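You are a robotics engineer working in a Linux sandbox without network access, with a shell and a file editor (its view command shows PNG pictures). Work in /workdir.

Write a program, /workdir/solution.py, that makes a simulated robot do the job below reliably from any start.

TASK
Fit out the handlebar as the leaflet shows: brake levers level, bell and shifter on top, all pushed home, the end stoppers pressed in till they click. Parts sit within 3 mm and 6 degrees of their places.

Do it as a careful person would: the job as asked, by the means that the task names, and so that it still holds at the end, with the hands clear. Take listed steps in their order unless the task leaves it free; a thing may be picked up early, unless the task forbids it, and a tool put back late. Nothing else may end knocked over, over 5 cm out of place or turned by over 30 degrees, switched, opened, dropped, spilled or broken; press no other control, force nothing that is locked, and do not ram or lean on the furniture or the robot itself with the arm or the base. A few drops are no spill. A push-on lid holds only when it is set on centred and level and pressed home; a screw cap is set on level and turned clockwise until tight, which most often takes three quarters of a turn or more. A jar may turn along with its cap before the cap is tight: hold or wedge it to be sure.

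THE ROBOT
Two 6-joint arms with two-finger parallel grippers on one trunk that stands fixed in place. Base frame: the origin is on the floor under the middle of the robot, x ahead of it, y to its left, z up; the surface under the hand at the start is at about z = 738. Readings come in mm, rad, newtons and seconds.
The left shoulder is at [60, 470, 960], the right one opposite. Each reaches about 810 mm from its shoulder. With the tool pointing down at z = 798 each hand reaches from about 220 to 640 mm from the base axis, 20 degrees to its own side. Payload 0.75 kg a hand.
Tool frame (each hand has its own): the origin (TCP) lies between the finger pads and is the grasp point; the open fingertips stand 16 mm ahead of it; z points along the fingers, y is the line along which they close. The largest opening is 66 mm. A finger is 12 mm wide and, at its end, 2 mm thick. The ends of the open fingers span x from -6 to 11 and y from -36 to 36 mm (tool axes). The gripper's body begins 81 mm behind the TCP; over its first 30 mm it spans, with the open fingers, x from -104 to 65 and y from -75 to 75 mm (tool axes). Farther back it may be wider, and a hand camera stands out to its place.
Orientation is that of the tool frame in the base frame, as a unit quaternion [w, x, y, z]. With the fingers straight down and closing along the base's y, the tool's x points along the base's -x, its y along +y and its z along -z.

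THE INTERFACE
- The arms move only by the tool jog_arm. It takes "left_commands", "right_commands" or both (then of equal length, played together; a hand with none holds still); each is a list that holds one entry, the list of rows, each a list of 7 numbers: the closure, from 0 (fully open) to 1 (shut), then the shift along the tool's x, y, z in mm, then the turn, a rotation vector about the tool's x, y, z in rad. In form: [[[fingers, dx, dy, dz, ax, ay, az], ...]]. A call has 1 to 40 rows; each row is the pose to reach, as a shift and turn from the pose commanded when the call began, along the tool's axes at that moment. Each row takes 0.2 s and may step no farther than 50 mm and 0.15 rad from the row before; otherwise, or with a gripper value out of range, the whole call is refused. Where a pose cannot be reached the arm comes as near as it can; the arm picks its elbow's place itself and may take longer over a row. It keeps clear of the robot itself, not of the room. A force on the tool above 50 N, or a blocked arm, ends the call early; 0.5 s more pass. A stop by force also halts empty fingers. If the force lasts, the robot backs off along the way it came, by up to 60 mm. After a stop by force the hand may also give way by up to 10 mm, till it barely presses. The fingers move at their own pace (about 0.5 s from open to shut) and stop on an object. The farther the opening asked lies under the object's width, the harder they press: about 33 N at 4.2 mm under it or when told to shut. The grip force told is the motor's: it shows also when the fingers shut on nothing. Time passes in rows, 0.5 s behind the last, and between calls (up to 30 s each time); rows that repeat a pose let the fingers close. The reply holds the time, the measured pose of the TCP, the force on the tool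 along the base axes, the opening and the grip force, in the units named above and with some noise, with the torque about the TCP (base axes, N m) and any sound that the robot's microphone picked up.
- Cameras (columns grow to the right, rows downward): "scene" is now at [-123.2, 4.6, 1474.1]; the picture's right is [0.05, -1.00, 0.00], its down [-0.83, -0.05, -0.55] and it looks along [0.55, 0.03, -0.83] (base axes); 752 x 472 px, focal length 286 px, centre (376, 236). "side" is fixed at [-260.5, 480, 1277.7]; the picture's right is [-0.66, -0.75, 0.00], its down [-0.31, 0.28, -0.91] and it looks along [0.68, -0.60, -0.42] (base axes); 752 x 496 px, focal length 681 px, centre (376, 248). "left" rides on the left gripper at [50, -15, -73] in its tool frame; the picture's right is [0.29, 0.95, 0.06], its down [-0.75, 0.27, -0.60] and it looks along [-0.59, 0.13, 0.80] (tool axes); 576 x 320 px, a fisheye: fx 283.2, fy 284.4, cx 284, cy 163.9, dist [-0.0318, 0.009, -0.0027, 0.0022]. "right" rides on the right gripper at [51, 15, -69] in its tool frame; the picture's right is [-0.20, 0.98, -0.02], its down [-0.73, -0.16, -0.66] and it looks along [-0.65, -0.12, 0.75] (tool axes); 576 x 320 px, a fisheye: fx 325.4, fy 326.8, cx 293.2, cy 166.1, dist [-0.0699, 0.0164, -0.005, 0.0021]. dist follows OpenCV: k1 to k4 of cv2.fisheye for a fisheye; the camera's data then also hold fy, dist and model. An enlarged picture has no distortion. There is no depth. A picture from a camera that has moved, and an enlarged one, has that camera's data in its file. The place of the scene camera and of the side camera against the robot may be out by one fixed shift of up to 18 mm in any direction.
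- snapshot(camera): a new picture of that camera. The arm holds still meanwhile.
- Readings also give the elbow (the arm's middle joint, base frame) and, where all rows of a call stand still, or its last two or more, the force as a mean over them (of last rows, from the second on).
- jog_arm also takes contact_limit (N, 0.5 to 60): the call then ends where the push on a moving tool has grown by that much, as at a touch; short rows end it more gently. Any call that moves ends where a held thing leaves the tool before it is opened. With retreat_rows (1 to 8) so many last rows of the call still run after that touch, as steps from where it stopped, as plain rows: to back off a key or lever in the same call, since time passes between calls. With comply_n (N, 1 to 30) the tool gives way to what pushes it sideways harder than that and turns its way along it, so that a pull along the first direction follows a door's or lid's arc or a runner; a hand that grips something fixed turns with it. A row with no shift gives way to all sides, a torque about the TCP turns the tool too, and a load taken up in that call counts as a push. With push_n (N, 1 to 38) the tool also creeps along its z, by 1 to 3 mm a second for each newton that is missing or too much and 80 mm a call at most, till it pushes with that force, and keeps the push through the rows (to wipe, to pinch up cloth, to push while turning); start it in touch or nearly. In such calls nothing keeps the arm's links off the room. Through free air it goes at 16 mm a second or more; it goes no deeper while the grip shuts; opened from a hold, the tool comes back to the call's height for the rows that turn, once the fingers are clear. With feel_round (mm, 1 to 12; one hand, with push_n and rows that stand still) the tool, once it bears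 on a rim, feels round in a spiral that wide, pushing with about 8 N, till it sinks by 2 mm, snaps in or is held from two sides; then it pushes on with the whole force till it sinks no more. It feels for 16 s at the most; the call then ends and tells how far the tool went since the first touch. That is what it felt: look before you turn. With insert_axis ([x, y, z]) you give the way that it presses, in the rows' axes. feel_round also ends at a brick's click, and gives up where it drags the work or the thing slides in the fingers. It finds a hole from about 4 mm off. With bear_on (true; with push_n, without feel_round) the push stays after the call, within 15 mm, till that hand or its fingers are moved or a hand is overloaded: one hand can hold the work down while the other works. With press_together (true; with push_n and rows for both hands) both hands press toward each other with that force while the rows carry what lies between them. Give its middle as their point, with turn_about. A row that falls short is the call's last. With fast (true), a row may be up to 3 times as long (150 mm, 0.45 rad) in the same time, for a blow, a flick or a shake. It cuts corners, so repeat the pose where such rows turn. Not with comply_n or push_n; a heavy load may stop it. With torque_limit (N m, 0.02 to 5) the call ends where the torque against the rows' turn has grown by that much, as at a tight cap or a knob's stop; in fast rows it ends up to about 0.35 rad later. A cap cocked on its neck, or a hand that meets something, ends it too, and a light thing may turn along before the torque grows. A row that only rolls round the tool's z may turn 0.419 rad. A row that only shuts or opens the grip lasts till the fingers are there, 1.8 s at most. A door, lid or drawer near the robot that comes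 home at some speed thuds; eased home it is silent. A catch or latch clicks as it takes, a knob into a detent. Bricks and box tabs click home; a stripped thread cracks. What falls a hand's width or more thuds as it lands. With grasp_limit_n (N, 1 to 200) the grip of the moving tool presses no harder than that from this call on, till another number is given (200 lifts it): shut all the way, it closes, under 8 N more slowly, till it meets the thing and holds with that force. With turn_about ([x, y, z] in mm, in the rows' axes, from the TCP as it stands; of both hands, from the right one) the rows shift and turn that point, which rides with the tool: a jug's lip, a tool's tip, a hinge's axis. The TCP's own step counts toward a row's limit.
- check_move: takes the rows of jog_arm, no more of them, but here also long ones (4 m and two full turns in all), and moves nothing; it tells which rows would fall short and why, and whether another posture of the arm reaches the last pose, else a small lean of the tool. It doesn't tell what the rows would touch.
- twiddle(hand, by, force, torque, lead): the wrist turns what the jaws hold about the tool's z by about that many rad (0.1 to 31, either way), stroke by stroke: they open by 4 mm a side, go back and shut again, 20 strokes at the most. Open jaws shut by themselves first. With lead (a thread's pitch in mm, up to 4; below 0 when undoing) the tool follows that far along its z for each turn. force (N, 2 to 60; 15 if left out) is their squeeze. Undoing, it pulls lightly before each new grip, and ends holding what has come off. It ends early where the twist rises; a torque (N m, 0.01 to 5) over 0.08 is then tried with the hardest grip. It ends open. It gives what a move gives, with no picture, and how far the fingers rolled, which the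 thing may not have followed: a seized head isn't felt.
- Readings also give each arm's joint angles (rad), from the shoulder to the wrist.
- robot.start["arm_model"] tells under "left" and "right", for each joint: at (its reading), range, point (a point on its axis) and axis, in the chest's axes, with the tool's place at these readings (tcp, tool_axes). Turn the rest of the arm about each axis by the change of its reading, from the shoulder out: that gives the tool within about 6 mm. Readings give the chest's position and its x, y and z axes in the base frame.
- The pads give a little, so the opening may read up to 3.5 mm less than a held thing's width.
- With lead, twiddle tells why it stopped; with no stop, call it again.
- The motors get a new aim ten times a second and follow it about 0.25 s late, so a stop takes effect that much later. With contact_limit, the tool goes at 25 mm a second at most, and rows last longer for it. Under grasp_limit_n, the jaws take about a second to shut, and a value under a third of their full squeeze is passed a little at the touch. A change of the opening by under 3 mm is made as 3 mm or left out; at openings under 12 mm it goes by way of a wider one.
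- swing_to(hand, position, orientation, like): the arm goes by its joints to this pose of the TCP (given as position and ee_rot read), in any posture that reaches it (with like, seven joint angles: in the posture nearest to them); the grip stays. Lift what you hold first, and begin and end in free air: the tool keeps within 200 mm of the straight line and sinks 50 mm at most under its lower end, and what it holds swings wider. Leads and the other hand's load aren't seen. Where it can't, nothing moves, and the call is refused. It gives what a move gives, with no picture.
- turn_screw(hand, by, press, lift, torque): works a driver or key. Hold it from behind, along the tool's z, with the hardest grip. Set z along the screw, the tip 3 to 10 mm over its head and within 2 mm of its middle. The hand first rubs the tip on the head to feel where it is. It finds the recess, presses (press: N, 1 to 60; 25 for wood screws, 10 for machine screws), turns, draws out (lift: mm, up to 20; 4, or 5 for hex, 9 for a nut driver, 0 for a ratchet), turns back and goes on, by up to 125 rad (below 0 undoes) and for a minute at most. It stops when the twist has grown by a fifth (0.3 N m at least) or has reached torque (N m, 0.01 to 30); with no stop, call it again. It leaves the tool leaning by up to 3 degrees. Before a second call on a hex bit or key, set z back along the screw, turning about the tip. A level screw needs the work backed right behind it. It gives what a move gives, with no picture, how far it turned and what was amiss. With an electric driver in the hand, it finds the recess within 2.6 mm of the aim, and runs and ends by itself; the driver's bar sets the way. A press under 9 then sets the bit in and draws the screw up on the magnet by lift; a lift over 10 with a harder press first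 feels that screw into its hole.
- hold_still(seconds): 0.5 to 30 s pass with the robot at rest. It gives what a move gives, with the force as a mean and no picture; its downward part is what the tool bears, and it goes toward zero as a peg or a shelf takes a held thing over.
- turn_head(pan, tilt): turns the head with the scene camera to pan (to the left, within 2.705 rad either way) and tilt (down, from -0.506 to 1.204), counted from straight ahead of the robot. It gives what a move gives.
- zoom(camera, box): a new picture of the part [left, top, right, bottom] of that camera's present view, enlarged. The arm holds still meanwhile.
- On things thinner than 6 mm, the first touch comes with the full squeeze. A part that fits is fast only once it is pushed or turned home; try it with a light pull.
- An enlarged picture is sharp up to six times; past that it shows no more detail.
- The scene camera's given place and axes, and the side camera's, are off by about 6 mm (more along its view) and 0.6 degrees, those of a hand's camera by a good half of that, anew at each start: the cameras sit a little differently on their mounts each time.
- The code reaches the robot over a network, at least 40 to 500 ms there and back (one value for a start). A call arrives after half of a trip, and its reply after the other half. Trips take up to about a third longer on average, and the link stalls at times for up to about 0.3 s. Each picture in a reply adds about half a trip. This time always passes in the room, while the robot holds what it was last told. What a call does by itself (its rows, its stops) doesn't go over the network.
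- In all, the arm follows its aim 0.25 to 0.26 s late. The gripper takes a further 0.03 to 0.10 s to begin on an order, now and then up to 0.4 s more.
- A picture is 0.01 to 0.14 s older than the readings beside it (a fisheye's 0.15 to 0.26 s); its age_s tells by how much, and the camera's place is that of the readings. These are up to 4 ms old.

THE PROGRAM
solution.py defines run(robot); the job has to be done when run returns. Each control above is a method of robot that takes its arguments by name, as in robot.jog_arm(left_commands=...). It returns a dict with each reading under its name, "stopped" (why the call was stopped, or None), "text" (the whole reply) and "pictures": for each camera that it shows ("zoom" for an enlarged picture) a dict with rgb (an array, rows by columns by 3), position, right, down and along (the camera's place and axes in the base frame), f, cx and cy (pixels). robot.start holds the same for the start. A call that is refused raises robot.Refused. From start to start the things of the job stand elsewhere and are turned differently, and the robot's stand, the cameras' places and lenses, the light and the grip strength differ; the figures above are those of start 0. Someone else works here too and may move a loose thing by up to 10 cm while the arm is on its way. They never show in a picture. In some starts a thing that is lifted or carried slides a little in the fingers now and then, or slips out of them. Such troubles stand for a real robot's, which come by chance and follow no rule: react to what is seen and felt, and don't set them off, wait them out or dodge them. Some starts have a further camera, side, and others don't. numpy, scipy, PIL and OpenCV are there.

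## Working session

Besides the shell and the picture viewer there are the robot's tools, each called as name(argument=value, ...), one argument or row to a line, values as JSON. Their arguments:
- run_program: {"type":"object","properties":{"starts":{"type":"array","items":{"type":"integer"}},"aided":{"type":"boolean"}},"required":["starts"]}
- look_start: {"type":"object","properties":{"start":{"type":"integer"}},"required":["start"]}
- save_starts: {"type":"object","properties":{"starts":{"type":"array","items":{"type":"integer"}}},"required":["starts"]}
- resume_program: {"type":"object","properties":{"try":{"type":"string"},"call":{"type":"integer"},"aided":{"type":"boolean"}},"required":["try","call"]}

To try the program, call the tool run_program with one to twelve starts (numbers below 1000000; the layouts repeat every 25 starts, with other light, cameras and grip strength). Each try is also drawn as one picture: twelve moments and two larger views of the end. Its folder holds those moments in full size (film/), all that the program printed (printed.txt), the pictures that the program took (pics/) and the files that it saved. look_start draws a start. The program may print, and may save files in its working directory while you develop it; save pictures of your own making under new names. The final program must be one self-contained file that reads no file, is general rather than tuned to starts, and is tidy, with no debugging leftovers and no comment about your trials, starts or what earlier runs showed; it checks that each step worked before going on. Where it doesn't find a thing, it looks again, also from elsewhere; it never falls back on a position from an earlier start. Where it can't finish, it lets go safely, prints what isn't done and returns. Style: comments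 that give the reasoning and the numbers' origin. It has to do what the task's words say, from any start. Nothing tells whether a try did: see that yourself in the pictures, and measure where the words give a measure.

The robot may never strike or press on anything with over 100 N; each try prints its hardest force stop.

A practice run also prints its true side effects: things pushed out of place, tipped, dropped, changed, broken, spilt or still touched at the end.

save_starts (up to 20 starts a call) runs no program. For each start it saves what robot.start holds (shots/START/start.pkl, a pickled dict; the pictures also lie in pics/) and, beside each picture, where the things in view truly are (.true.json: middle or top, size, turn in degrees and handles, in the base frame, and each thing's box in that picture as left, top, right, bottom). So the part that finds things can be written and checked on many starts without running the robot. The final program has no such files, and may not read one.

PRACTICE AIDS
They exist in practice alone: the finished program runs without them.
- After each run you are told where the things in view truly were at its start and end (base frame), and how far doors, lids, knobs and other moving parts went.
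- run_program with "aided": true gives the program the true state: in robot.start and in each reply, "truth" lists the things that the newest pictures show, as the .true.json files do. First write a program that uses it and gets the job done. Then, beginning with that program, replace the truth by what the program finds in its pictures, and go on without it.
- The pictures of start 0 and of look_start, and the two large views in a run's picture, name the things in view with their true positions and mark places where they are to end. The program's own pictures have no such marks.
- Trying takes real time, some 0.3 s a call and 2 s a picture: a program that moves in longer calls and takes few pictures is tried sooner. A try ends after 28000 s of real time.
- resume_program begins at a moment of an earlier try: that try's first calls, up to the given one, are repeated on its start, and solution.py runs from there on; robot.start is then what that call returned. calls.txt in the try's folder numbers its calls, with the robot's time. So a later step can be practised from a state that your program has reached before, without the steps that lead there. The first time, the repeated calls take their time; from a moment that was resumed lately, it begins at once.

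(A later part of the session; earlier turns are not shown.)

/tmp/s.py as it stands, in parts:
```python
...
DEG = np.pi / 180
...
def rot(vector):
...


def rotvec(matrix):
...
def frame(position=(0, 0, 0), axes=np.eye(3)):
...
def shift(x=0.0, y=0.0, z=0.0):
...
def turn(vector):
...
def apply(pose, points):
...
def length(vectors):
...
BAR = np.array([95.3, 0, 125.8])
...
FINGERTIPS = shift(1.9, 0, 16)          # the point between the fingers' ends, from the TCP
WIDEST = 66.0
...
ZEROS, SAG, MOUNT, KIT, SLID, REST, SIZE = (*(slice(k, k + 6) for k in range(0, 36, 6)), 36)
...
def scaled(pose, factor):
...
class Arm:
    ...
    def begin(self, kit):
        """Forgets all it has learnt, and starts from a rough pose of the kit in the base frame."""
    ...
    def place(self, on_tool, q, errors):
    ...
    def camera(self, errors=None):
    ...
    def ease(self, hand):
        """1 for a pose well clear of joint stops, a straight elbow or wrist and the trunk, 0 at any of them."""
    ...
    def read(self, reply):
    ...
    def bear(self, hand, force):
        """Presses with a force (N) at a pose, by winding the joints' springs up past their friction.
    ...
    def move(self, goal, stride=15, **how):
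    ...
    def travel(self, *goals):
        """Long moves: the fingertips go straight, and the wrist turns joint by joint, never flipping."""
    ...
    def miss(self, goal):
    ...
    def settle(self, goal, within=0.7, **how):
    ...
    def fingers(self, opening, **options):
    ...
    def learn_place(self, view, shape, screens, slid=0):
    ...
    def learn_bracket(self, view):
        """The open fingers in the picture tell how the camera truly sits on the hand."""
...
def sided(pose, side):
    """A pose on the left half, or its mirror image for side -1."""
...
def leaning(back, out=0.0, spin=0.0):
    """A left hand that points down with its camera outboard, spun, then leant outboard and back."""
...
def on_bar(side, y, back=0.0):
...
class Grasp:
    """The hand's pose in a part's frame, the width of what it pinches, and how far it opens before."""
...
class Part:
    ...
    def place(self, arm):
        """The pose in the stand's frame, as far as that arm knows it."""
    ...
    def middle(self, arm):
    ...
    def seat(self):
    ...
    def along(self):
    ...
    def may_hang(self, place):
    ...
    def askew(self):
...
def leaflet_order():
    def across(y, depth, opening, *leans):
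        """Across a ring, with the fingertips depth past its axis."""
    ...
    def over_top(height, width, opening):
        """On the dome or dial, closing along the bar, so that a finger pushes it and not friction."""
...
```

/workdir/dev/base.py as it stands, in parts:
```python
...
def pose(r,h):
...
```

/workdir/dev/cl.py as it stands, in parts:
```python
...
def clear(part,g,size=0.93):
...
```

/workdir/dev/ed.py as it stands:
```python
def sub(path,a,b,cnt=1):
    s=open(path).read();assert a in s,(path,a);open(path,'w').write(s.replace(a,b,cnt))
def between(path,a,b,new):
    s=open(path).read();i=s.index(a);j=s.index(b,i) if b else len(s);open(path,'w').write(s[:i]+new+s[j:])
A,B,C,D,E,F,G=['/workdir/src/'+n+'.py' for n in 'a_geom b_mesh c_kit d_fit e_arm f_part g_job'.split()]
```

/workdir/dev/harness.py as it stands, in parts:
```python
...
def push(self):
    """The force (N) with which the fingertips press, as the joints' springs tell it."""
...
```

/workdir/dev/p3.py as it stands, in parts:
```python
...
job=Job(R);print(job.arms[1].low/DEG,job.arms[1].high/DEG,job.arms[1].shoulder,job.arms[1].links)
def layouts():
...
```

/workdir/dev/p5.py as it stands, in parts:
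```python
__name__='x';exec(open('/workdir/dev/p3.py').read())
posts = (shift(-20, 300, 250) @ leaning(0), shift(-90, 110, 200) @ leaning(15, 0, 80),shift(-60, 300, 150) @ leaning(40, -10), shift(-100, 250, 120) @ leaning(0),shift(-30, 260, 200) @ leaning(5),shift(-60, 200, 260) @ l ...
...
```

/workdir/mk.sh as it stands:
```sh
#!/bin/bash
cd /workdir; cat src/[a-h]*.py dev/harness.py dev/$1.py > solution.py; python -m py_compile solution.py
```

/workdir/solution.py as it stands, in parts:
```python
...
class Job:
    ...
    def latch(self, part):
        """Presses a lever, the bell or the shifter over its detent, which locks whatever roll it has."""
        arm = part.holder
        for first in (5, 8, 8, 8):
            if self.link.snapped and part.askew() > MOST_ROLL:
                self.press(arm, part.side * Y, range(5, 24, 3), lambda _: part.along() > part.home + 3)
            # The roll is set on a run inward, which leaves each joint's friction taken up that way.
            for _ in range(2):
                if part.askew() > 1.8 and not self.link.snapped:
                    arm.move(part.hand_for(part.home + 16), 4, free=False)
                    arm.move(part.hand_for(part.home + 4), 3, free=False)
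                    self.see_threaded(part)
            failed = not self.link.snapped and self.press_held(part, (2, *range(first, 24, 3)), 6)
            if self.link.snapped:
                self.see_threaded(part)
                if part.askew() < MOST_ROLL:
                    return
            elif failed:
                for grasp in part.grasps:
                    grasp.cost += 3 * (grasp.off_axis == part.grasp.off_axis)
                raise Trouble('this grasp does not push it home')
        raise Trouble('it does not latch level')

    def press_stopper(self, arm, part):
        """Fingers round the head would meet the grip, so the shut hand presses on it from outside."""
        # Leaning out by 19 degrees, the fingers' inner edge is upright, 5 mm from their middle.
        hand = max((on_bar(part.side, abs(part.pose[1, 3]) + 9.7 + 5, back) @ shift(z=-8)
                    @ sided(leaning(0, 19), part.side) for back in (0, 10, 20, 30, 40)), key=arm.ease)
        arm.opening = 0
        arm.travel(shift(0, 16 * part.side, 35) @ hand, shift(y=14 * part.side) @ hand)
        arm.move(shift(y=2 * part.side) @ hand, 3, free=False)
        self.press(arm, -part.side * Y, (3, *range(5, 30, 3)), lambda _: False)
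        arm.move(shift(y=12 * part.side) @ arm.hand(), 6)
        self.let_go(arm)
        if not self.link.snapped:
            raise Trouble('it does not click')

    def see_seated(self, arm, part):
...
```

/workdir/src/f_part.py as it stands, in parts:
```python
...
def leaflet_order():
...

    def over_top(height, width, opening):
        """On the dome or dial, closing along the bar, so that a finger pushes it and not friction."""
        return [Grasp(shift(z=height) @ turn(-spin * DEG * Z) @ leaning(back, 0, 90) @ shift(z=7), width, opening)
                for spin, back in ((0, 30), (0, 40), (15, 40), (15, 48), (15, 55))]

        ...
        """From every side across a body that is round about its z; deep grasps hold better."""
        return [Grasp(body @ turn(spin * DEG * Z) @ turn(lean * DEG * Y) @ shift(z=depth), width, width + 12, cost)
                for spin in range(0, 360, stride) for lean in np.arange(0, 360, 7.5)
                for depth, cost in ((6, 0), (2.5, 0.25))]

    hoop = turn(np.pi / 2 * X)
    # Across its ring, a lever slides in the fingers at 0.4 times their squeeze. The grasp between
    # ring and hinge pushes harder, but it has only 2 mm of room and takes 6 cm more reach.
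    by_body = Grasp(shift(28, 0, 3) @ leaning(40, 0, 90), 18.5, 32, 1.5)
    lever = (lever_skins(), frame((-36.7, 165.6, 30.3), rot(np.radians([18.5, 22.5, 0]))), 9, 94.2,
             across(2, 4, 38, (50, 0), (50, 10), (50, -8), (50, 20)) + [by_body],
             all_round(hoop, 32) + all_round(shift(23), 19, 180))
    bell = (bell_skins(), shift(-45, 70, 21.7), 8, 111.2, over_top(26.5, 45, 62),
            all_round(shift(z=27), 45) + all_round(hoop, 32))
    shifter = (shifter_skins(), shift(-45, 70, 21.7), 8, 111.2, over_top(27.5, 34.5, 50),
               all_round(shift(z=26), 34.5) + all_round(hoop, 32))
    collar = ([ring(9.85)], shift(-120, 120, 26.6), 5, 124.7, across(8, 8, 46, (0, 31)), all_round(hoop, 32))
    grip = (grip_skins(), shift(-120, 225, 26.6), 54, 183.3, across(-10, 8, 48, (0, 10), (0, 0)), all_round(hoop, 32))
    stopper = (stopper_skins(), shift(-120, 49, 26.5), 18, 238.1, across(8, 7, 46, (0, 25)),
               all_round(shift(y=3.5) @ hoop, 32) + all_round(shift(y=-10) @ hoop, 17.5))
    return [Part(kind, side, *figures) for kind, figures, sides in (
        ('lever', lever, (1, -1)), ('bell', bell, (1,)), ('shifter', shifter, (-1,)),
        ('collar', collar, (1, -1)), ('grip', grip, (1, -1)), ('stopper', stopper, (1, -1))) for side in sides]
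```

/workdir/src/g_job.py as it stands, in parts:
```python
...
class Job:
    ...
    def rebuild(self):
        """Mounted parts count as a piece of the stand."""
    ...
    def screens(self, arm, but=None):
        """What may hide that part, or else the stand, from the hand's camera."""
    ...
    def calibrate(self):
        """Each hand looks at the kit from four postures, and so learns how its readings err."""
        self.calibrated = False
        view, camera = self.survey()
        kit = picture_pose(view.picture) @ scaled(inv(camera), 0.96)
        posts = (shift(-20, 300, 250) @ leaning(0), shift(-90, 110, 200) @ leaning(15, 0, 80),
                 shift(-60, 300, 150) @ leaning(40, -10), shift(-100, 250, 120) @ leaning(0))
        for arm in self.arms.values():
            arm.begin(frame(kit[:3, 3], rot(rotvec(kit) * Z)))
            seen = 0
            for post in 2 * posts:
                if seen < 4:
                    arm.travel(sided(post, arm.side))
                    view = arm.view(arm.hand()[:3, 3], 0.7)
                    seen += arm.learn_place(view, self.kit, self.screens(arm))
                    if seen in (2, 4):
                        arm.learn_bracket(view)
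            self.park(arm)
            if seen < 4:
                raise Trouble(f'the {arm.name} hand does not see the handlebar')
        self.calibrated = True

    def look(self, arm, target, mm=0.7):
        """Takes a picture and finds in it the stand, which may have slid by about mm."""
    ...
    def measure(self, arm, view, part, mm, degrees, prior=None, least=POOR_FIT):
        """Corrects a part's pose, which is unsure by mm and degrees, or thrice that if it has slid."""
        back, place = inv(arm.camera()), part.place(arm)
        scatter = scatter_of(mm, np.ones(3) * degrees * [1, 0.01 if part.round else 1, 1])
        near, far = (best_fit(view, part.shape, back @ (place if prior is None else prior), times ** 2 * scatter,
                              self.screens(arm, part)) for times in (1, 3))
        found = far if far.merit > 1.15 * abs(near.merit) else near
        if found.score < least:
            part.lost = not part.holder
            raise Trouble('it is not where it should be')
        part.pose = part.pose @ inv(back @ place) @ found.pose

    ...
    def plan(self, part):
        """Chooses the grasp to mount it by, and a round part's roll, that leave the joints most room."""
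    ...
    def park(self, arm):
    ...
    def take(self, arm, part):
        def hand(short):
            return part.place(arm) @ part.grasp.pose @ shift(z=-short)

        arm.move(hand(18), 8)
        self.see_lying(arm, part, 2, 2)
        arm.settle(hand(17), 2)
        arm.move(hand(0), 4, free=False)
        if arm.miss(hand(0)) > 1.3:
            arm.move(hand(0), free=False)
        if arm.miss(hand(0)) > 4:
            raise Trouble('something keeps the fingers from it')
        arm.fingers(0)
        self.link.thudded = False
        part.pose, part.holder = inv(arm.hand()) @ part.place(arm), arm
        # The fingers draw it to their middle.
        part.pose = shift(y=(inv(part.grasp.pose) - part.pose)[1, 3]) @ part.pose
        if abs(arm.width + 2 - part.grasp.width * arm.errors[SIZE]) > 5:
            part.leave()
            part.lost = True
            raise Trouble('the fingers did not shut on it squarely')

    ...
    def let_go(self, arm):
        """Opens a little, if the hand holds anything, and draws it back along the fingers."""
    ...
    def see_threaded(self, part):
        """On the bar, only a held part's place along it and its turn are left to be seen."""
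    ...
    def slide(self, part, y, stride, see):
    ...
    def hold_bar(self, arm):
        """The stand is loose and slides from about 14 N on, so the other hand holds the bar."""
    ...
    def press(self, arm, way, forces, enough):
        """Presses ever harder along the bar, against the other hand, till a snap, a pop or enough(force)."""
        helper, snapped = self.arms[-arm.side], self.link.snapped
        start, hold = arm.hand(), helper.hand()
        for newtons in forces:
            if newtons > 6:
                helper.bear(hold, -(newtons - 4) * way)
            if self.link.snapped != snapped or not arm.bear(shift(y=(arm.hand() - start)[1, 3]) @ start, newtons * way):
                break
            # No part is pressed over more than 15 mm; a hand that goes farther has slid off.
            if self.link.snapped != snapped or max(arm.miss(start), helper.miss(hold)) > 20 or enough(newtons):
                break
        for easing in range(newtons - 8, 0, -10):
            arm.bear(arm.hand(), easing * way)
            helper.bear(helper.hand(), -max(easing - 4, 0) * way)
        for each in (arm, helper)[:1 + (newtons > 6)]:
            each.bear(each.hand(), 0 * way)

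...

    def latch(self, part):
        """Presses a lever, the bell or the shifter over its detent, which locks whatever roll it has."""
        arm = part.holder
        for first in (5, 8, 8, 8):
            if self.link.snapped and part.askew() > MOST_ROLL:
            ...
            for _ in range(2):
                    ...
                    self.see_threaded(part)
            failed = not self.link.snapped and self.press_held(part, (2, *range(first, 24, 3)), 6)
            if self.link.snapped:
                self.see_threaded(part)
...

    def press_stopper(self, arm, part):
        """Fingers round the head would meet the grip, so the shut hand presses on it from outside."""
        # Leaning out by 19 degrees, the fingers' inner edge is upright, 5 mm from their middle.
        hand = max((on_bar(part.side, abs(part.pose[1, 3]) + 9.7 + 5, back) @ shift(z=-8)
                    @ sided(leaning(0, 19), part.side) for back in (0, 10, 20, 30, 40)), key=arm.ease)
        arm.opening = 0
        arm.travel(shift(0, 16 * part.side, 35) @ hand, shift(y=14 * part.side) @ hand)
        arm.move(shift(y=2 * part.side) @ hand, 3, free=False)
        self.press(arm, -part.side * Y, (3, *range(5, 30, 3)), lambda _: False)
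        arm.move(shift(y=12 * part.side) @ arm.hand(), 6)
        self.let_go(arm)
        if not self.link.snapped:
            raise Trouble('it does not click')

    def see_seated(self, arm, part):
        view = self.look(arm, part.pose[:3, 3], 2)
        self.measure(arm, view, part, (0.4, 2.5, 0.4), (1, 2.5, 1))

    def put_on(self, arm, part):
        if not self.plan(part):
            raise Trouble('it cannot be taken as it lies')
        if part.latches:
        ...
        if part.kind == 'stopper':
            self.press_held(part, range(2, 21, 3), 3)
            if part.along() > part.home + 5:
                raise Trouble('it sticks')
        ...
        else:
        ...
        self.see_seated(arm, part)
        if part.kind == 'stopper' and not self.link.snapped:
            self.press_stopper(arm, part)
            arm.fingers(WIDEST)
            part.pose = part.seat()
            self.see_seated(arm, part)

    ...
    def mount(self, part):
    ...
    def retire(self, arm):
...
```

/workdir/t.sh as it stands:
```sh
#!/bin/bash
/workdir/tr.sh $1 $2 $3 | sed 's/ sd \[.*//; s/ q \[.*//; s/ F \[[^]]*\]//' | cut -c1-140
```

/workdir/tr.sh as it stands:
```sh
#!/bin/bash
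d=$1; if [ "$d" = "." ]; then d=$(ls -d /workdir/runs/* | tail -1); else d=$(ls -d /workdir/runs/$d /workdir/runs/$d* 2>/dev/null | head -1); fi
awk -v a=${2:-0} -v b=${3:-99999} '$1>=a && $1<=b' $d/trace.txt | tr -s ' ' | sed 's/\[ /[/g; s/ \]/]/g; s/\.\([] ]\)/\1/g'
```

```bash
cd /workdir && cp -r src /tmp/src_038 && cat > /tmp/e.py <<'EOF'
exec(open('dev/ed.py').read())
sub(G,'''            arm.begin(frame(kit[:3, 3], rot(rotvec(kit) * Z)))
            seen = 0
            for post in 2 * posts:
                if seen < 4:
                    arm.travel(sided(post, arm.side))
                    view = arm.view(arm.hand()[:3, 3], 0.7)
                    seen += arm.learn_place(view, self.kit, self.screens(arm))
                    if seen in (2, 4):
                        arm.learn_bracket(view)
''','''            arm.opening, seen = WIDEST, 0
            for post in 2 * posts:
                # If a view does not fit, those before it may have been misread.
                if seen == 0:
                    arm.begin(frame(kit[:3, 3], rot(rotvec(kit) * Z)))
                arm.travel(sided(post, arm.side))
                view = arm.view(arm.hand()[:3, 3], 0.7)
                seen = seen + 1 if arm.learn_place(view, self.kit, self.screens(arm)) else 0
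                if seen in (2, 4):
                    arm.learn_bracket(view)
                if seen == 4:
                    break
''')
sub(G,'''        if found.score < least:
            part.lost''','''        if found.score < least or part.threaded and not part.holder and not part.may_hang(arm.camera() @ found.pose):
            part.lost''')
sub(G,"if arm.miss(hand(0)) > 4:","if arm.miss(hand(0)) > 5:")
between(G,"        for easing in range(newtons - 8","    def latch(",'''        # Eased all the way, either arm's friction may pull a part back off its catch.
        least = 5 * self.link.snapped * (way[1] * arm.side < 0)
        for easing in (*range(newtons - 8, least, -10), least):
            arm.bear(arm.hand(), easing * way)
            if newtons > 6:
                helper.bear(helper.hand(), -max(easing - 4, 0.6 * least) * way)

    def press_held(self, part, forces):
        """Presses the held part inward, but stops when it turns; tells if it slid in the fingers or jammed."""
        def fails(newtons):
            if newtons < 7:
                return False
            self.see_threaded(part)
            slid.append(part.along() - part.side * (arm.hand() - part.grasp.pose)[1, 3])
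            faults.append(slid[-1] > min(6, slid[0] + 2.5) or newtons > 12 and part.along() > part.home + 4.5)
            return faults[-1] or part.askew() > 3.5

        arm, slid, faults = part.holder, [], []
        self.press(arm, -part.side * Y, forces, fails)
        return any(faults)

''')
sub(G,"self.press_held(part, (2, *range(first, 24, 3)), 6)","self.press_held(part, (2, *range(first, 24, 3)))")
between(G,"    def press_stopper(","    def see_seated(",'''    def press_stopper(self, arm, part):
        """Fingers round the head would meet the grip, so the shut hand presses on it from outside."""
        def felt_at():
            return abs(arm.hand()[1, 3]) - beyond

        # The head is 9.7 mm high. Leaning out by 19 degrees, the fingers' inner edge is upright,
        # 5 mm from their middle.
        beyond = 9.7 + 5
        hand = max((on_bar(part.side, abs(part.pose[1, 3]) + beyond, back) @ shift(z=-8)
                    @ sided(leaning(0, 19), part.side) for back in (0, 10, 20, 30, 40)), key=arm.ease)
        arm.opening = 0
        arm.travel(shift(0, 16 * part.side, 35) @ hand, shift(y=14 * part.side) @ hand)
        arm.move(shift(y=2 * part.side) @ hand, 3, free=False)
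        # Caught by a barb farther out, it would only tilt and spring away.
        self.press(arm, -part.side * Y, (3, *range(5, 30, 3)), lambda newtons: newtons > 6 and felt_at() > part.home + 6)
        part.pose = part.seat() if self.link.snapped else on_bar(part.side, max(felt_at(), part.home))
        arm.move(shift(y=12 * part.side) @ arm.hand(), 6)
        self.let_go(arm)
        arm.fingers(WIDEST)

''')
sub(G,'''            self.press_held(part, range(2, 21, 3), 3)
''','''            # Its barbs, 5 mm apart, catch on the bar's rim, so it is coaxed past them before it is pressed.
            for y in (part.home + 2, part.home - 1.5):
                self.slide(part, y, 1.5, self.see_threaded)
            self.press_held(part, range(5, 21, 3))
''')
sub(G,'''        if part.kind == 'stopper' and not self.link.snapped:
            self.press_stopper(arm, part)
            arm.fingers(WIDEST)
            part.pose = part.seat()
''','''        if part.kind == 'stopper' and not self.link.snapped and abs(part.pose[1, 3]) < part.home + 6:
            self.press_stopper(arm, part)
''')
sub(F,"def over_top(height, width, opening):","def over_top(width, opening):")
sub(F,"Grasp(shift(z=height) @","Grasp(shift(z=28) @")
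sub(F,"over_top(26.5, 45, 62)","over_top(45, 62)")
sub(F,"over_top(27.5, 34.5, 50)","over_top(34.5, 50)")
sub(F,"    by_body = Grasp(shift(28, 0, 3) @ leaning(40, 0, 90), 18.5, 32, 1.5)\n","    by_body = [Grasp(shift(26.5, 0, 4) @ leaning(back, 0, 90), 18.5, 32, back / 20) for back in (30, 35, 40)]\n")
sub(F,"+ [by_body],","+ by_body,")
sub(F,"across(8, 7, 46, (0, 25))","across(8.5, 7, 46, (0, 25))")
EOF
python /tmp/e.py && grep -n "def press" -A22 src/g_job.py | head -40
```

```text
408:    def press(self, arm, way, forces, enough):
409-        """Presses ever harder along the bar, against the other hand, till a snap, a pop or enough(force)."""
410-        helper, snapped = self.arms[-arm.side], self.link.snapped
411-        start, hold = arm.hand(), helper.hand()
412-        for newtons in forces:
413-            if newtons > 6:
414-                helper.bear(hold, -(newtons - 4) * way)
415-            if self.link.snapped != snapped or not arm.bear(shift(y=(arm.hand() - start)[1, 3]) @ start, newtons * way):
416-                break
417-            # No part is pressed over more than 15 mm; a hand that goes farther has slid off.
418-            if self.link.snapped != snapped or max(arm.miss(start), helper.miss(hold)) > 20 or enough(newtons):
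419-                break
420-        # Eased all the way, either arm's friction may pull a part back off its catch.
421-        least = 5 * self.link.snapped * (way[1] * arm.side < 0)
422-        for easing in (*range(newtons - 8, least, -10), least):
423-            arm.bear(arm.hand(), easing * way)
424-            if newtons > 6:
425-                helper.bear(helper.hand(), -max(easing - 4, 0.6 * least) * way)
426-
427:    def press_held(self, part, forces):
428-        """Presses the held part inward, but stops when it turns; tells if it slid in the fingers or jammed."""
429-        def fails(newtons):
430-            if newtons < 7:
431-                return False
432-            self.see_threaded(part)
433-            slid.append(part.along() - part.side * (arm.hand() - part.grasp.pose)[1, 3])
434-            faults.append(slid[-1] > min(6, slid[0] + 2.5) or newtons > 12 and part.along() > part.home + 4.5)
435-            return faults[-1] or part.askew() > 3.5
436-
437-        arm, slid, faults = part.holder, [], []
438-        self.press(arm, -part.side * Y, forces, fails)
439-        return any(faults)
440-
441-    def latch(self, part):
442-        """Presses a lever, the bell or the shifter over its detent, which locks whatever roll it has."""
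443-        arm = part.holder
444-        for first in (5, 8, 8, 8):
445-            if self.link.snapped and part.askew() > MOST_ROLL:
446-                self.press(arm, part.side * Y, range(5, 24, 3), lambda _: part.along() > part.home + 3)
447-            # The roll is set on a run inward, which leaves each joint's friction taken up that way.
```

```bash
cd /workdir && cat > /tmp/e.py <<'EOF'
exec(open('dev/ed.py').read())
sub(G,"on_bar(part.side, max(felt_at(), part.home))","on_bar(part.side, felt_at())")
sub(G,"        self.press(arm, -part.side * Y, forces, fails)\n","        if not self.link.snapped:\n            self.press(arm, -part.side * Y, forces, fails)\n")
sub(G,"failed = not self.link.snapped and self.press_held(","failed = self.press_held(")
EOF
python /tmp/e.py && ./mk.sh t5 && cat dev/p1.py | head -40; python dev/lint.py solution.py | tail -5
```

```text
exec(open('/workdir/dev/lib.py').read())
for run in sorted(glob.glob('/workdir/runs/01[89]*')):
    class R: start=pickle.load(open('/workdir/shots/0/start.pkl','rb'))
    if 'job' not in dir(): job=Job(R)
    st=pickle.load(open(run+'/cp_cal.pkl','rb'));out=[];t=time.time()
    for s,a in job.arms.items(): a.__dict__.update(st['arms'][s])
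    for p in job.parts: p.mounted=False;p.pose=p.cradle
    job.rebuild();L,F=pickle.load(open(run+'/log.pkl','rb'));first=[f for f in F if f[6][0,0]==100]
    for p,f in zip(job.parts,first): p.pose=p.cradle@inv(f[5])@f[4]
    for p in job.parts:
        ok=job.plan(p);a=job.arms[p.side]
        out.append('%d/%d/%d'%(p.grasps.index(p.grasp),p.back,roll(p.pose)*p.round) if ok else 'NO-'+p.kind);p.mounted=True;p.pose=on_bar(p.side,p.home);job.rebuild()
    print(run.split('start')[1],' '.join(out),'%.0fs'%(time.time()-t))
undefined set()
unused {'os', 'resumed', '_', '__getattr__', 'json'}
unknown attrs {'append'}
long lines [1428, 1551, 1563, 1565, 1580, 1586, 1594, 1595, 1612, 1625, 1640, 1646]
```

```bash
cd /workdir && cat dev/p3.py; cat dev/lib.py | head -20
```

```text
exec(open('/workdir/dev/lib.py').read())
class R: start=pickle.load(open('/workdir/shots/0/start.pkl','rb'))
job=Job(R);print(job.arms[1].low/DEG,job.arms[1].high/DEG,job.arms[1].shoulder,job.arms[1].links)
def layouts():
    for n in range(25):
        tr=json.load(open(glob.glob(f'/workdir/shots/{n}/**/*scene.true.json',recursive=True)[0]))
        tr=tr if isinstance(tr,list) else tr['things']
        try: K,s=truthframe(tr)
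        except IndexError: continue
        for a in job.arms.values(): a.begin(K);a.errors[SIZE]=s
        yield n
if __name__=='__main__':
  for n in layouts():
    print(n,' | '.join(' ; '.join(' '.join('%d'%min(9,max(-1,10*a.ease(on_bar(sd,97)@sided(leaning(b,o)@shift(z=d),sd)))) for o in (-16,-8,0,10,20)) for b,d in((50,4),(68,15),(90,38))) for sd,a in job.arms.items()).replace('-1','-'))
from collections import Counter
import sys,json,glob,time,pickle,os
for f in sorted(glob.glob('/workdir/src/*.py'))+['/workdir/dev/load.py']: exec(compile(open(f).read(),f,'exec'))
np.set_printoptions(suppress=True,linewidth=200,precision=2)
def campose(p): return frame(p['position'],Rotation.from_matrix(np.c_[p['right'],p['down'],p['along']]).as_matrix())
def draw(view,items,gam=0.7,sc=1,screens=()):
    im=cv2.resize((255*(view.rgb/255.)**gam).astype(np.uint8),None,fx=sc,fy=sc,interpolation=cv2.INTER_CUBIC)
    for i,(sh,T) in enumerate(items):
        o=Outline(view,sh,T,[x for j,x in enumerate(items) if j!=i]+list(screens),5/sc)
        for p,r in zip(o.pixels,o.rim):
            u,v=np.round((p+.5)*sc-.5).astype(int); im[v:v+2,u:u+2]=(255,0,0) if r else (0,255,255)
    return im
def truthframe(truth):
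    b=[x for x in truth if x['name']=='handlebar board'][0];st=[x for x in truth if x['name']=='handlebar stand'][0]
    return frame(b['centre'][:2]+[st['foot_top_z'][0]],rot([0,0,(b['yaw']+90)*DEG])),b['size'][0]/620
```

```bash
cd /workdir && cat > dev/p4.py <<'EOF'
exec(open('/workdir/dev/p3.py').read().split("if __name__")[0])
for n in layouts():
    out=[]
    job.parts=leaflet_order();job.rebuild()
    for p in job.parts:
        a=job.arms[p.side]
        for extra in ((0,3) if p.kind=='lever' else (0,)):
            for g in p.grasps: g.cost+=extra*(not g.off_axis)
            if p.kind=='lever': p.pose=shift(z=-2.5)@p.cradle
            ok=job.plan(p)
            out.append('%d/%d(%.1f)'%(p.grasps.index(p.grasp),p.back,min(a.ease(on_bar(p.side,y,p.back)@p.grasp.pose) for y in (p.home,260))) if ok else 'NO-'+p.kind)
        p.mounted=True;p.pose=on_bar(p.side,p.home);job.rebuild()
    print(n,' '.join(out).replace('(1.0)','').replace('/0',''))
EOF
python dev/p4.py
```

```text
[-175.01  -92.8    -9.22 -175.02 -105.05 -175.03] [174.99  81.2  166.78 174.98 125.95 174.97] [ 60.2 470.2 960. ] [305.83 299.95 199.81]
0 0(0.9) 5(0.6) 0(0.8) 5 1 0 0(0.7) 0 1/30 1/10 0 0
1 0 5 0(0.8) 5(0.9) 0 1 0 0/10 1 1/20 0 0
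2 0 5(0.9) 0(0.7) 0(0.7) 0 2(0.7) 0 0/30 1 1/40(0.9) 0 0/20
3 0(0.6) 5 0 5(0.5) 0 1(0.9) 0 0/10 1/20 1/30 0 0
4 0(0.8) 5(0.7) 1(0.7) 1(0.7) 0 2(0.7) 0 0/20(0.9) 1 1/50 0 0/10
5 0 5(0.8) 2 5 1 0 0 0 1/20 1/10 0 0
6 0 5 0(0.9) 5(0.7) 0 1 0 0/20 1 1/30 0 0/10
7 0 5(0.5) 0(0.7) 5(0.8) 2(0.9) 0 0(0.9) 0 1/30 1 0 0
8 0(0.7) 5 0 5 0 0 0(0.9) 0 1/20 1/10 0 0
9 0 5 0(0.8) 5(0.7) 0 1 0 0/20 1/10 1/30 0 0/10
10 0 5 0(0.4) 5 0 0 0 0/10 1 1/20 0 0/10
11 2(0.9) 5 0 5 0 0 0 0 1/10 1 0 0
12 0 5(0.9) 0(0.9) 5(0.8) 0 1 0 0/10 1 1/20 0 0
13 0(0.8) 5(0.8) 0 5(0.6) 0 1(0.9) 0 0/10 1 1/30 0 0
14 2 5 2 5(0.7) 0 1 0 0/10 1/20 1/30 0 0
15 0(0.5) 5 0 5(0.8) 0 1 0(0.9) 0 1/20 1/20 0 0
16 0(0.8) 5 0 5 0 0 0 0 1/20 1/10 0 0
17 0 5 2(0.9) 5(0.6) 0 1(0.9) 0 0/20 1 1/30 0 0/10
18 0(0.9) 5(0.9) 1(0.4) 1(0.4) 0 3(0.4) 0 0/40(0.7) 1 1/50(0.7) 0 0/30(0.9)
19 2 5 0 5 0 0 0(0.9) 0 1/20 1/10 0 0
20 0 5 0(0.8) 5 0 0 0 0 1/10 1/10 0 0
21 0(0.7) 5(0.9) 0 5 0 0 0(0.8) 0 1/20 1/10 0/10 0
22 0(0.8) 5(0.9) 0 5(0.7) 0 1 0 0/10 1/10 1/20 0 0
23 0(0.9) 5(0.7) 0(0.5) 0(0.5) 0 2(0.6) 0 0/30(0.9) 1 1/40(0.9) 0 0/20
24 0(0.9) 5(0.3) 0(0.7) 5 2(0.9) 0 0(0.6) 0 1/30 1/10 0/10 0
```

```bash
cd /workdir && ./t.sh 038_start36 400 422 | grep "r bear" | cut -c1-135; ./t.sh 038_start42 536 549 | grep "r bear" | cut -c1-135;  ./t.sh 038_start42 108 117 | grep -v fit| cut -c1-135
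```

```text
401 r bear [0 4 0] at [98.1 -198.6 111.7] err [0.1 -0.1 -0] [-0.2 -0 0.1] P [-0 5 -0] w 27.4
403 r bear [0 7 0] at [98.4 -198.6 111.7] err [0.4 -0.1 -0] [-0.2 -0.1 0.1] P [-0 8 -1] w 27.4
405 r bear [0 10 0] at [98.4 -198.5 111.6] err [0.4 0 -0.1] [-0.2 -0.1 0.1] P [-0 11 -1] w 27.4
407 r bear [0 13 0] at [98.5 -198.5 111.6] err [0.6 0 -0.1] [-0.2 -0.1 0.1] P [-0 14 -1] w 27.4
409 r bear [0 16 0] at [98.6 -198.3 111.6] err [0.6 0.2 -0.1] [-0.3 -0.1 0.3] P [0 17 -2] w 27.4
411 r bear [0 19 0] at [98.8 -198.3 111.6] err [0.9 0.2 -0.1] [-0.3 -0.1 0.3] P [0 20 -2] w 27.4
413 r bear [0 22 0] at [99 -198 111.5] err [1 0.5 -0.2] [-0.3 -0.2 0.4] P [0 24 -3] w 27.4
415 r bear [0 25 0] at [100.1 -197.6 111.7] err [2.2 0.9 -0] [-0.2 -0.5 0.4] P [-1 26 -2] w 27.4
418 r bear [0 17 0] at [97.6 -187.2 111.3] err [-2.5 10.5 -0.5] [1.2 -0.4 0.2] P [-5 7 8] w 26.9
420 r bear [0 7 0] at [97.8 -187.1 111.1] err [0.2 0 -0.1] [-0 0 -0.1] P [-1 6 2] w 26.9
422 r bear [-0 -0 -0] at [97.9 -187.1 111] err [0.1 -0 -0.1] [-0.1 -0.1 -0.1] P [-0 0 -0] w 26.9
539 r bear [0 4 0] at [103.8 -195 115.9] err [0.1 -0 0.1] [0 -0 0] P [-3 3 3] w 27.6
541 r bear [0 7 0] at [103.8 -195 115.8] err [0.1 -0 0.1] [-0.1 0.1 -0.1] P [0 8 0] w 27.6
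543 r bear [0 10 0] at [103.9 -194.9 115.9] err [0.2 0.1 0.2] [-0.1 0.2 -0.1] P [3 12 -3] w 27.6
545 r bear [0 13 0] at [103.9 -194.4 116.3] err [0.2 0.5 0.5] [-0.1 0.1 -0] P [1 14 -1] w 27.6
547 r bear [0 16 0] at [104.1 -194.6 116.3] err [0.4 0.4 0.5] [-0.1 -0.1 -0] P [-1 16 0] w 27.6
108 PART right lever [1.8 -150.7 -1] axis [0.1 -0.2] roll -0.3
109 r move at [98.9 -101.4 122.3] err [-0.6 0.5 -0.3] [-0.3 -0.1 -0.1] P [0 1 -2] w 27.6
110 PART right lever [0.2 -106.4 -0.4] axis [0.1 -0.7] roll 0.2
111 r bear [0 2 0] at [98 -98.6 122.9] err [-0.6 3.6 0.2] [0.3 0.2 0] P [1 2 1] w 27.6
112 r bear [0 5 0] at [97.9 -93.4 122.9] err [-0.8 5.3 0.2] [0.3 -0.1 0.3] P [-0 4 -2] w 27.6
113 l bear [-0 -4 -0] at [98.3 197.9 111.6] err [0.1 0 0] [0.2 0 0.1] P [-0 -5 0] w 18.8
114 r bear [0 8 0] at [97.9 -91.3 122.7] err [-0.7 2.1 0] [0.3 0 0.3] P [-5 4 4] w 27.6
115 PART right lever [0.1 -95.6 -0.4] axis [0 -0.5] roll 0.0
116 r bear [0 0 0] at [99.1 -92.2 122.8] err [0.9 -0.6 -0.1] [0 0.1 -0.2] P [1 1 -0] w 27.6
117 l bear [0 0 0] at [98.5 198.1 111.5] err [0.1 0.2 -0.1] [-0 -0 -0.1] P [-0 0 0] w 18.8
117 TROUBLE mount this grasp does not push it home
117 >> clear right lever
```

```bash
cd /workdir && ./t.sh 038_start34 56 70 | grep "bear" | cut -c1-115; ./t.sh 038_start34 172 192 | grep "bear" | cut -c1-115; python - <<'EOF'
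import pickle,glob
for d in sorted(glob.glob('/workdir/runs/038*')):
    L,F=pickle.load(open(d+'/log.pkl','rb'))
    print(d[-2:],max(r[3].get('left_grasp_force',0) for r in L[30:60]),end=' | ')
EOF
```

```text
56 l bear [-0 -8 -0] at [99.2 96.2 122.7] err [0.1 -0.8 -0.1] [-0.1 0 -0.3] P [-5 -5 3] w 29.4
58 r bear [0 7 0] at [100.3 -197 112.6] err [-0 -0.4 -0.1] [-0.2 -0.1 -0.2] P [-2 7 2] w 20.6
59 l bear [-0 -11 -0] at [99.4 95.7 122.6] err [0.3 -0.4 -0.2] [-0 0.2 0] P [-2 -10 4] w 29.4
61 r bear [0 10 0] at [100.4 -197 112.6] err [0.1 -0.4 -0.1] [-0.2 -0.1 -0.2] P [-1 10 2] w 20.6
62 l bear [-0 -14 -0] at [99.3 94.2 122.9] err [0.2 -1.4 0.1] [-0.2 0.2 -0.4] P [-6 -10 7] w 29.4
64 r bear [0 13 0] at [100.4 -197 112.6] err [0.1 -0.4 -0.1] [-0.3 0 -0.2] P [1 14 -1] w 20.6
65 l bear [-0 -17 -0] at [99.2 89.9 122.8] err [0.1 -4.7 0] [-0.5 -0 -0.6] P [-7 -11 5] w 29.4
67 l bear [-0 -9 -0] at [99.2 88.9 123] err [-0.1 -0.7 0] [-0.3 -0.1 -0] P [-4 -6 1] w 29.2
68 r bear [0 5 0] at [100.5 -197.2 112.4] err [0.1 -0.1 -0.1] [-0.1 -0.1 -0.2] P [-3 4 3] w 20.6
69 l bear [-0 -0 -0] at [99 89.2 122.9] err [-0.2 0.3 -0.1] [0.3 0 0.1] P [3 -2 -1] w 29.2
70 r bear [-0 -0 -0] at [100.4 -197.1 112.6] err [-0.1 0.1 0.1] [-0 0 0] P [0 0 -0] w 20.6
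172 l bear [-0 -7 -0] at [97.9 198.3 109.8] err [0.7 -0.1 -1.7] [0.3 0 0.3] P [-1 -8 -1] w 19.4
173 r bear [0 11 0] at [99.6 -98.5 121.8] err [-0 0.3 0] [0.1 -0.1 0] P [-3 10 1] w 29.6
175 l bear [-0 -10 -0] at [98 198.3 109.6] err [0.8 -0.1 -1.9] [0.3 0 0.3] P [-1 -11 -1] w 19.2
176 r bear [0 14 0] at [99.7 -98.5 121.7] err [0.1 0.3 -0.1] [0.1 -0 -0.2] P [-1 14 -0] w 29.6
178 l bear [-0 -13 -0] at [98.1 198.2 109.5] err [1 -0.1 -2] [0.3 0 0.3] P [-1 -14 -1] w 19.2
179 r bear [0 17 0] at [99.4 -92.3 122.5] err [-0.2 6.1 0.7] [0.7 -0.2 0.8] P [-8 11 4] w 29.6
181 l bear [-0 -16 -0] at [98.5 197.6 109.2] err [1.4 -0.7 -2.3] [0.3 -0.2 0.1] P [-2 -16 0] w 19.0
182 r bear [0 20 0] at [98.1 -80.4 123.5] err [-1.5 11.6 1.7] [1 -0.3 1.5] P [-9 11 5] w 26.9
183 r bear [0 12 0] at [98.2 -80.4 123.4] err [0.1 -0 -0.1] [0 0 -0] P [-3 11 1] w 26.9
184 l bear [-0 -8 -0] at [98.7 197.5 108.8] err [0.2 -0.2 -0.4] [0.1 -0.1 0.1] P [-2 -7 3] w 18.9
185 r bear [0 2 0] at [98.3 -80.4 123.4] err [0.1 -0 -0] [-0.1 0.1 -0] P [-1 2 1] w 26.9
186 l bear [0 0 0] at [98.5 197.5 108.9] err [-0.2 0 0.1] [0 0 0] P [-0 0 0] w 18.9
187 r bear [0 0 0] at [98.2 -80.3 123.5] err [-0.1 0.1 0.1] [-0.1 0.1 -0] P [1 1 -1] w 26.9
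188 l bear [0 0 0] at [98.5 197.3 108.9] err [-0 -0.2 -0] [0 0 -0] P [0 -0 -0] w 18.9
189 r bear [0 2 0] at [98.2 -80.3 123.6] err [-0 0.1 0.1] [-0.1 0 -0.1] P [0 3 -1] w 26.9
190 l bear [-0 -4 -0] at [98.7 197.3 108.8] err [0.2 0 -0.1] [0.2 -0.2 0.1] P [-3 -3 3] w 18.9
191 r bear [0 8 0] at [98.3 -80.3 123.5] err [0.1 -0 -0] [-0.1 0 -0.1] P [0 9 -1] w 26.9
30 33.4 | 31 33.4 | 33 24.4 | 34 33.5 | 35 29.5 | 36 33.5 | 37 21.6 | 38 0.7 | 39 23.3 | 40 26.8 | 41 24.4 | 42 31.5 | 
```

```bash
cd /workdir && cat > dev/t15.py <<'EOF'
def main(rb):
    job=Job(rb);job.calibrate();arm,helper=job.arms[1],job.arms[-1]
    job.hold_bar(helper)
    hand=on_bar(1,170,30)@leaning(0,0)
    arm.opening=45;arm.travel(hand@shift(z=-75),hand@shift(z=-30));job.look(arm,BAR+130*Y,3)
    for d in (2,4,6,8,11,14):
        arm.move(hand@shift(z=d),5);arm.settle(hand@shift(z=d),0.8);arm.fingers(0)
        out=[];h0=arm.hand()
        def en(n):
            out.append('%d:%.1f(%d)'%(n,(h0-arm.hand())[1,3],-arm.push()[1]));return (h0-arm.hand())[1,3]>9
        job.press(arm,-Y,range(5,27,3),en)
        print(d,'%.1f'%((inv(hand)@h0)[2,3]),arm.width,' '.join(out))
        arm.fingers(45);arm.move(hand@shift(z=-25),5);job.look(arm,BAR+130*Y,3)
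    job.retire(helper);job.park(arm)
EOF
./mk.sh t15
```

```text
(no output)
```

run_program(
  starts=[34,46],
  aided=true,
)

```text
start 34: the program ran to its end; ended at 321 s after 183 calls; force stops 0; side effects: none; picture: runs/039_start34/film.png
truly, at the start (base frame, mm): grip collar middle [327.0, 131.0, 784.0], turned 4.0 degrees; handlebar grip middle [320.0, 234.0, 784.0], turned -176.0 degrees; grip collar middle [343.0, -105.0, 784.0], turned 4.0 degrees; handlebar grip middle [350.0, -209.0, 784.0], turned -176.0 degrees; brake lever middle [431.0, 219.0, 788.0], turned 8.0 degrees; bicycle bell middle [400.0, 86.0, 790.0], turned 4.0 degrees; bar end stopper middle [332.0, 57.0, 784.0], turned 4.0 degrees; brake lever middle [458.0, -178.0, 788.0], turned 0.0 degrees; thumb shifter middle [402.0, -52.0, 785.0], turned 4.0 degrees; bar end stopper middle [338.0, -32.0, 784.0], turned 4.0 degrees; handlebar board middle [453.0, 21.0, 762.0], turned -86.0 degrees; handlebar stand middle [527.0, 26.0, 833.0], turned -86.0 degrees
truly, at the end (base frame, mm): grip collar middle [328.0, 130.0, 784.0], turned 4.0 degrees; handlebar grip middle [321.0, 233.0, 784.0], turned -176.0 degrees; grip collar middle [344.0, -106.0, 784.0], turned 4.0 degrees; handlebar grip middle [352.0, -210.0, 784.0], turned -176.0 degrees; brake lever middle [433.0, 217.0, 788.0], turned 7.0 degrees; bicycle bell middle [401.0, 86.0, 790.0], turned 4.0 degrees; bar end stopper middle [333.0, 57.0, 784.0], turned 4.0 degrees; brake lever middle [460.0, -178.0, 788.0], turned 1.0 degrees; thumb shifter middle [404.0, -53.0, 785.0], turned 4.0 degrees; bar end stopper middle [339.0, -33.0, 784.0], turned 4.0 degrees; handlebar stand middle [529.0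, 25.0, 833.0], turned -86.0 degrees; handlebar board middle [454.0, 20.0, 762.0], turned -86.0 degrees; rusty bearing middle [673.0, 242.0, 770.0], turned 94.0 degrees; yellow cycling jersey middle [586.0, -475.0, 781.0], its own corners (two of the hem, then the upper outer ends) [[615.0, -533.0, 748.0], [565.0, -486.0, 748.0], [590.0, -369.0, 748.0], [624.0, -448.0, 747.0]], the middle of its top edge [607.0, -458.0, 823.0], 17% lying open; scrap tray middle [681.0, 347.0, 759.0], turned -86.0 degrees; handlebar leaflet middle [819.0, -39.0, 875.0], turned -69.0 degrees
2 2.2 21.2 5:0.1(4) 8:0.4(8) 11:0.3(10) 14:4.3(11) 17:10.0(11)
4 3.7 21.2 5:0.1(4) 8:0.2(8) 11:0.2(11) 14:1.4(11) 17:6.8(13) 20:16.3(12)
6 6.2 21.2 5:0.2(4) 8:0.2(8) 11:0.2(12) 14:1.1(13) 17:3.2(13) 20:7.5(16) 23:14.0(15)
8 8.3 21.2 5:0.1(3) 8:0.3(8) 11:0.3(11) 14:0.3(14) 17:2.0(15) 20:5.8(16) 23:14.4(15)
11 10.7 21.2 5:-0.1(3) 8:0.1(7) 11:0.0(11) 14:0.8(12) 17:1.5(15) 20:5.7(16) 23:13.4(14)
14 13.8 18.2 5:0.8(3) 8:1.0(5) 11:1.2(9) 14:1.2(12) 17:2.1(13) 20:3.9(14) 23:6.9(15) 26:12.8(15)

start 46: the program ran to its end; ended at 331 s after 169 calls; force stops 0; side effects: none; picture: runs/039_start46/film.png
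truly, at the start (base frame, mm): grip collar middle [344.0, 127.0, 784.0], turned -7.0 degrees; handlebar grip middle [355.0, 225.0, 784.0], turned 173.0 degrees; grip collar middle [318.0, -97.0, 784.0], turned -7.0 degrees; handlebar grip middle [307.0, -195.0, 784.0], turned 173.0 degrees; brake lever middle [457.0, 191.0, 788.0], turned -2.0 degrees; bicycle bell middle [405.0, 72.0, 790.0], turned -7.0 degrees; bar end stopper middle [336.0, 57.0, 784.0], turned -7.0 degrees; brake lever middle [414.0, -186.0, 788.0], turned -11.0 degrees; thumb shifter middle [392.0, -78.0, 786.0], turned -18.0 degrees; bar end stopper middle [326.0, -28.0, 784.0], turned -7.0 degrees; handlebar stand middle [513.0, -6.0, 831.0], turned -97.0 degrees; handlebar board middle [443.0, 2.0, 763.0], turned -97.0 degrees
truly, at the end (base frame, mm): grip collar middle [346.0, 126.0, 784.0], turned -7.0 degrees; handlebar grip middle [357.0, 224.0, 784.0], turned 173.0 degrees; grip collar middle [320.0, -98.0, 784.0], turned -7.0 degrees; handlebar grip middle [308.0, -196.0, 784.0], turned 173.0 degrees; brake lever middle [459.0, 190.0, 788.0], turned -4.0 degrees; bicycle bell middle [406.0, 72.0, 790.0], turned -7.0 degrees; bar end stopper middle [338.0, 56.0, 784.0], turned -7.0 degrees; brake lever middle [416.0, -186.0, 788.0], turned -10.0 degrees; thumb shifter middle [394.0, -79.0, 786.0], turned -18.0 degrees; bar end stopper middle [328.0, -28.0, 784.0], turned -7.0 degrees; handlebar stand middle [515.0, -7.0, 831.0], turned -97.0 degrees; handlebar board middle [445.0, 1.0, 763.0], turned -97.0 degrees; rusty bearing middle [700.0, 178.0, 772.0], turned 83.0 degrees; yellow cycling jersey middle [484.0, -510.0, 783.0], its own corners (two of the hem, then the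 upper outer ends) [[501.0, -572.0, 750.0], [460.0, -517.0, 750.0], [507.0, -406.0, 750.0], [525.0, -490.0, 749.0]], the middle of its top edge [507.0, -497.0, 825.0], 17% lying open; scrap tray middle [772.0, 264.0, 761.0], turned -130.0 degrees; handlebar leaflet middle [770.0, -165.0, 872.0], turned -90.0 degrees
2 2.1 20.1 5:0.3(5) 8:0.3(9) 11:0.7(12) 14:3.6(12) 17:11.6(12)
4 4.2 20.1 5:0.3(7) 8:0.5(10) 11:0.5(14) 14:0.9(16) 17:2.1(18) 20:8.7(19)
6 5.7 20.1 5:0.4(4) 8:0.6(7) 11:0.7(10) 14:0.9(14) 17:2.1(16) 20:9.7(16)
8 8.5 20.1 5:0.6(3) 8:0.9(7) 11:1.0(11) 14:1.1(14) 17:3.0(14) 20:10.6(16)
11 11.3 20.1 5:0.5(6) 8:0.7(9) 11:0.9(11) 14:1.0(14) 17:4.6(13) 20:11.0(15)
14 15.8 17.3 5:0.3(5) 8:0.4(9) 11:0.6(11) 14:0.9(15) 17:2.2(15) 20:6.5(15) 23:11.7(16)
```

```bash
cd /workdir && cat > dev/p5.py <<'EOF'
exec(open('/workdir/dev/p3.py').read().split("if __name__")[0])
def reach(a,hand):
    tips=a.kit@scaled(hand,a.errors[SIZE])@inv(FINGERTIPS)
    return length(apply(tips,-a.links[2]*Z)-a.shoulder)-a.links[0]-a.links[1]
for n in layouts():
    if n not in (2,3,4,18,23,24,7): continue
    out=[]
    for p in job.parts[:2]:
        a=job.arms[p.side]
        out.append(' '.join('%d/%d/%d'%tuple(reach(a,T@g.pose) for T in (p.cradle,on_bar(p.side,265),p.seat())) for g in (p.grasps[1],*p.grasps[4:])))
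    print(n,a.kit[:3,3],(rotvec(a.kit)/DEG)[2].round(),' | '.join(out))
EOF
python dev/p5.py
```

```text
[-175.01  -92.8    -9.22 -175.02 -105.05 -175.03] [174.99  81.2  166.78 174.98 125.95 174.97] [ 60.2 470.2 960. ] [305.83 299.95 199.81]
2 [399. 130. 756.] 14.0 -307/-383/-265 -221/-285/-180 -233/-301/-192 -244/-316/-203 | -106/-146/-53 -7/-52/36 -22/-67/23 -36/-82/10
3 [462.  53. 753.] -3.0 -221/-232/-157 -119/-136/-63 -135/-153/-78 -150/-169/-92 | -140/-208/-87 -48/-114/-1 -61/-128/-13 -73/-142/-24
4 [415. 131. 748.] 5.0 -306/-335/-251 -208/-238/-159 -223/-255/-173 -237/-272/-186 | -97/-167/-49 -5/-74/35 -18/-89/23 -31/-102/12
7 [409. -92. 751.] 0.0 -133/-213/-86 -44/-121/-3 -56/-135/-14 -68/-148/-25 | -285/-308/-227 -185/-211/-133 -200/-228/-147 -215/-245/-161
18 [472. 129. 754.] 12.0 -261/-308/-209 -166/-211/-119 -179/-227/-132 -193/-243/-145 | -70/-99/-12 31/-5/78 15/-21/64 0/-36/51
23 [426. 129. 744.] 9.0 -301/-342/-245 -205/-243/-154 -218/-260/-167 -232/-276/-179 | -100/-148/-43 -2/-54/45 -16/-69/32 -30/-83/20
24 [452. -66. 759.] -1.0 -130/-192/-81 -36/-97/5 -49/-112/-6 -63/-127/-18 | -233/-263/-178 -133/-167/-86 -148/-183/-100 -163/-199/-113
```

```bash
cd /workdir && cat dev/t12.py; cat > dev/t16.py <<'EOF'
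_latch=Job.latch
def latch(self,part):
    arm=part.holder;place=part.place(arm)
    arm.move(arm.hand()@turn(33*DEG*Z),free=False)
    part.pose=inv(arm.hand())@place
    self.see_threaded(part)
    _latch(self,part)
Job.latch=latch
def main(rb):
    job=Job(rb);job.calibrate()
    for p in job.parts[:2]:
        p.grasps=p.grasps[:4]
        try:
            job.plan(p);job.mount(p)
        except Trouble as e:
            print(e);job.clear(p);job.link.snapped=False
EOF
./mk.sh t16
```

```text
def main(rb):
    job=Job(rb);job.calibrate()
    try:
        for p in job.parts[:2]:
            job.mount(p) if job.plan(p) else print('no plan');print(p.grasps.index(p.grasp),N[0]);checkpoint(job,p.name.replace(' ','_'))
    except Trouble as t: print(t)
```

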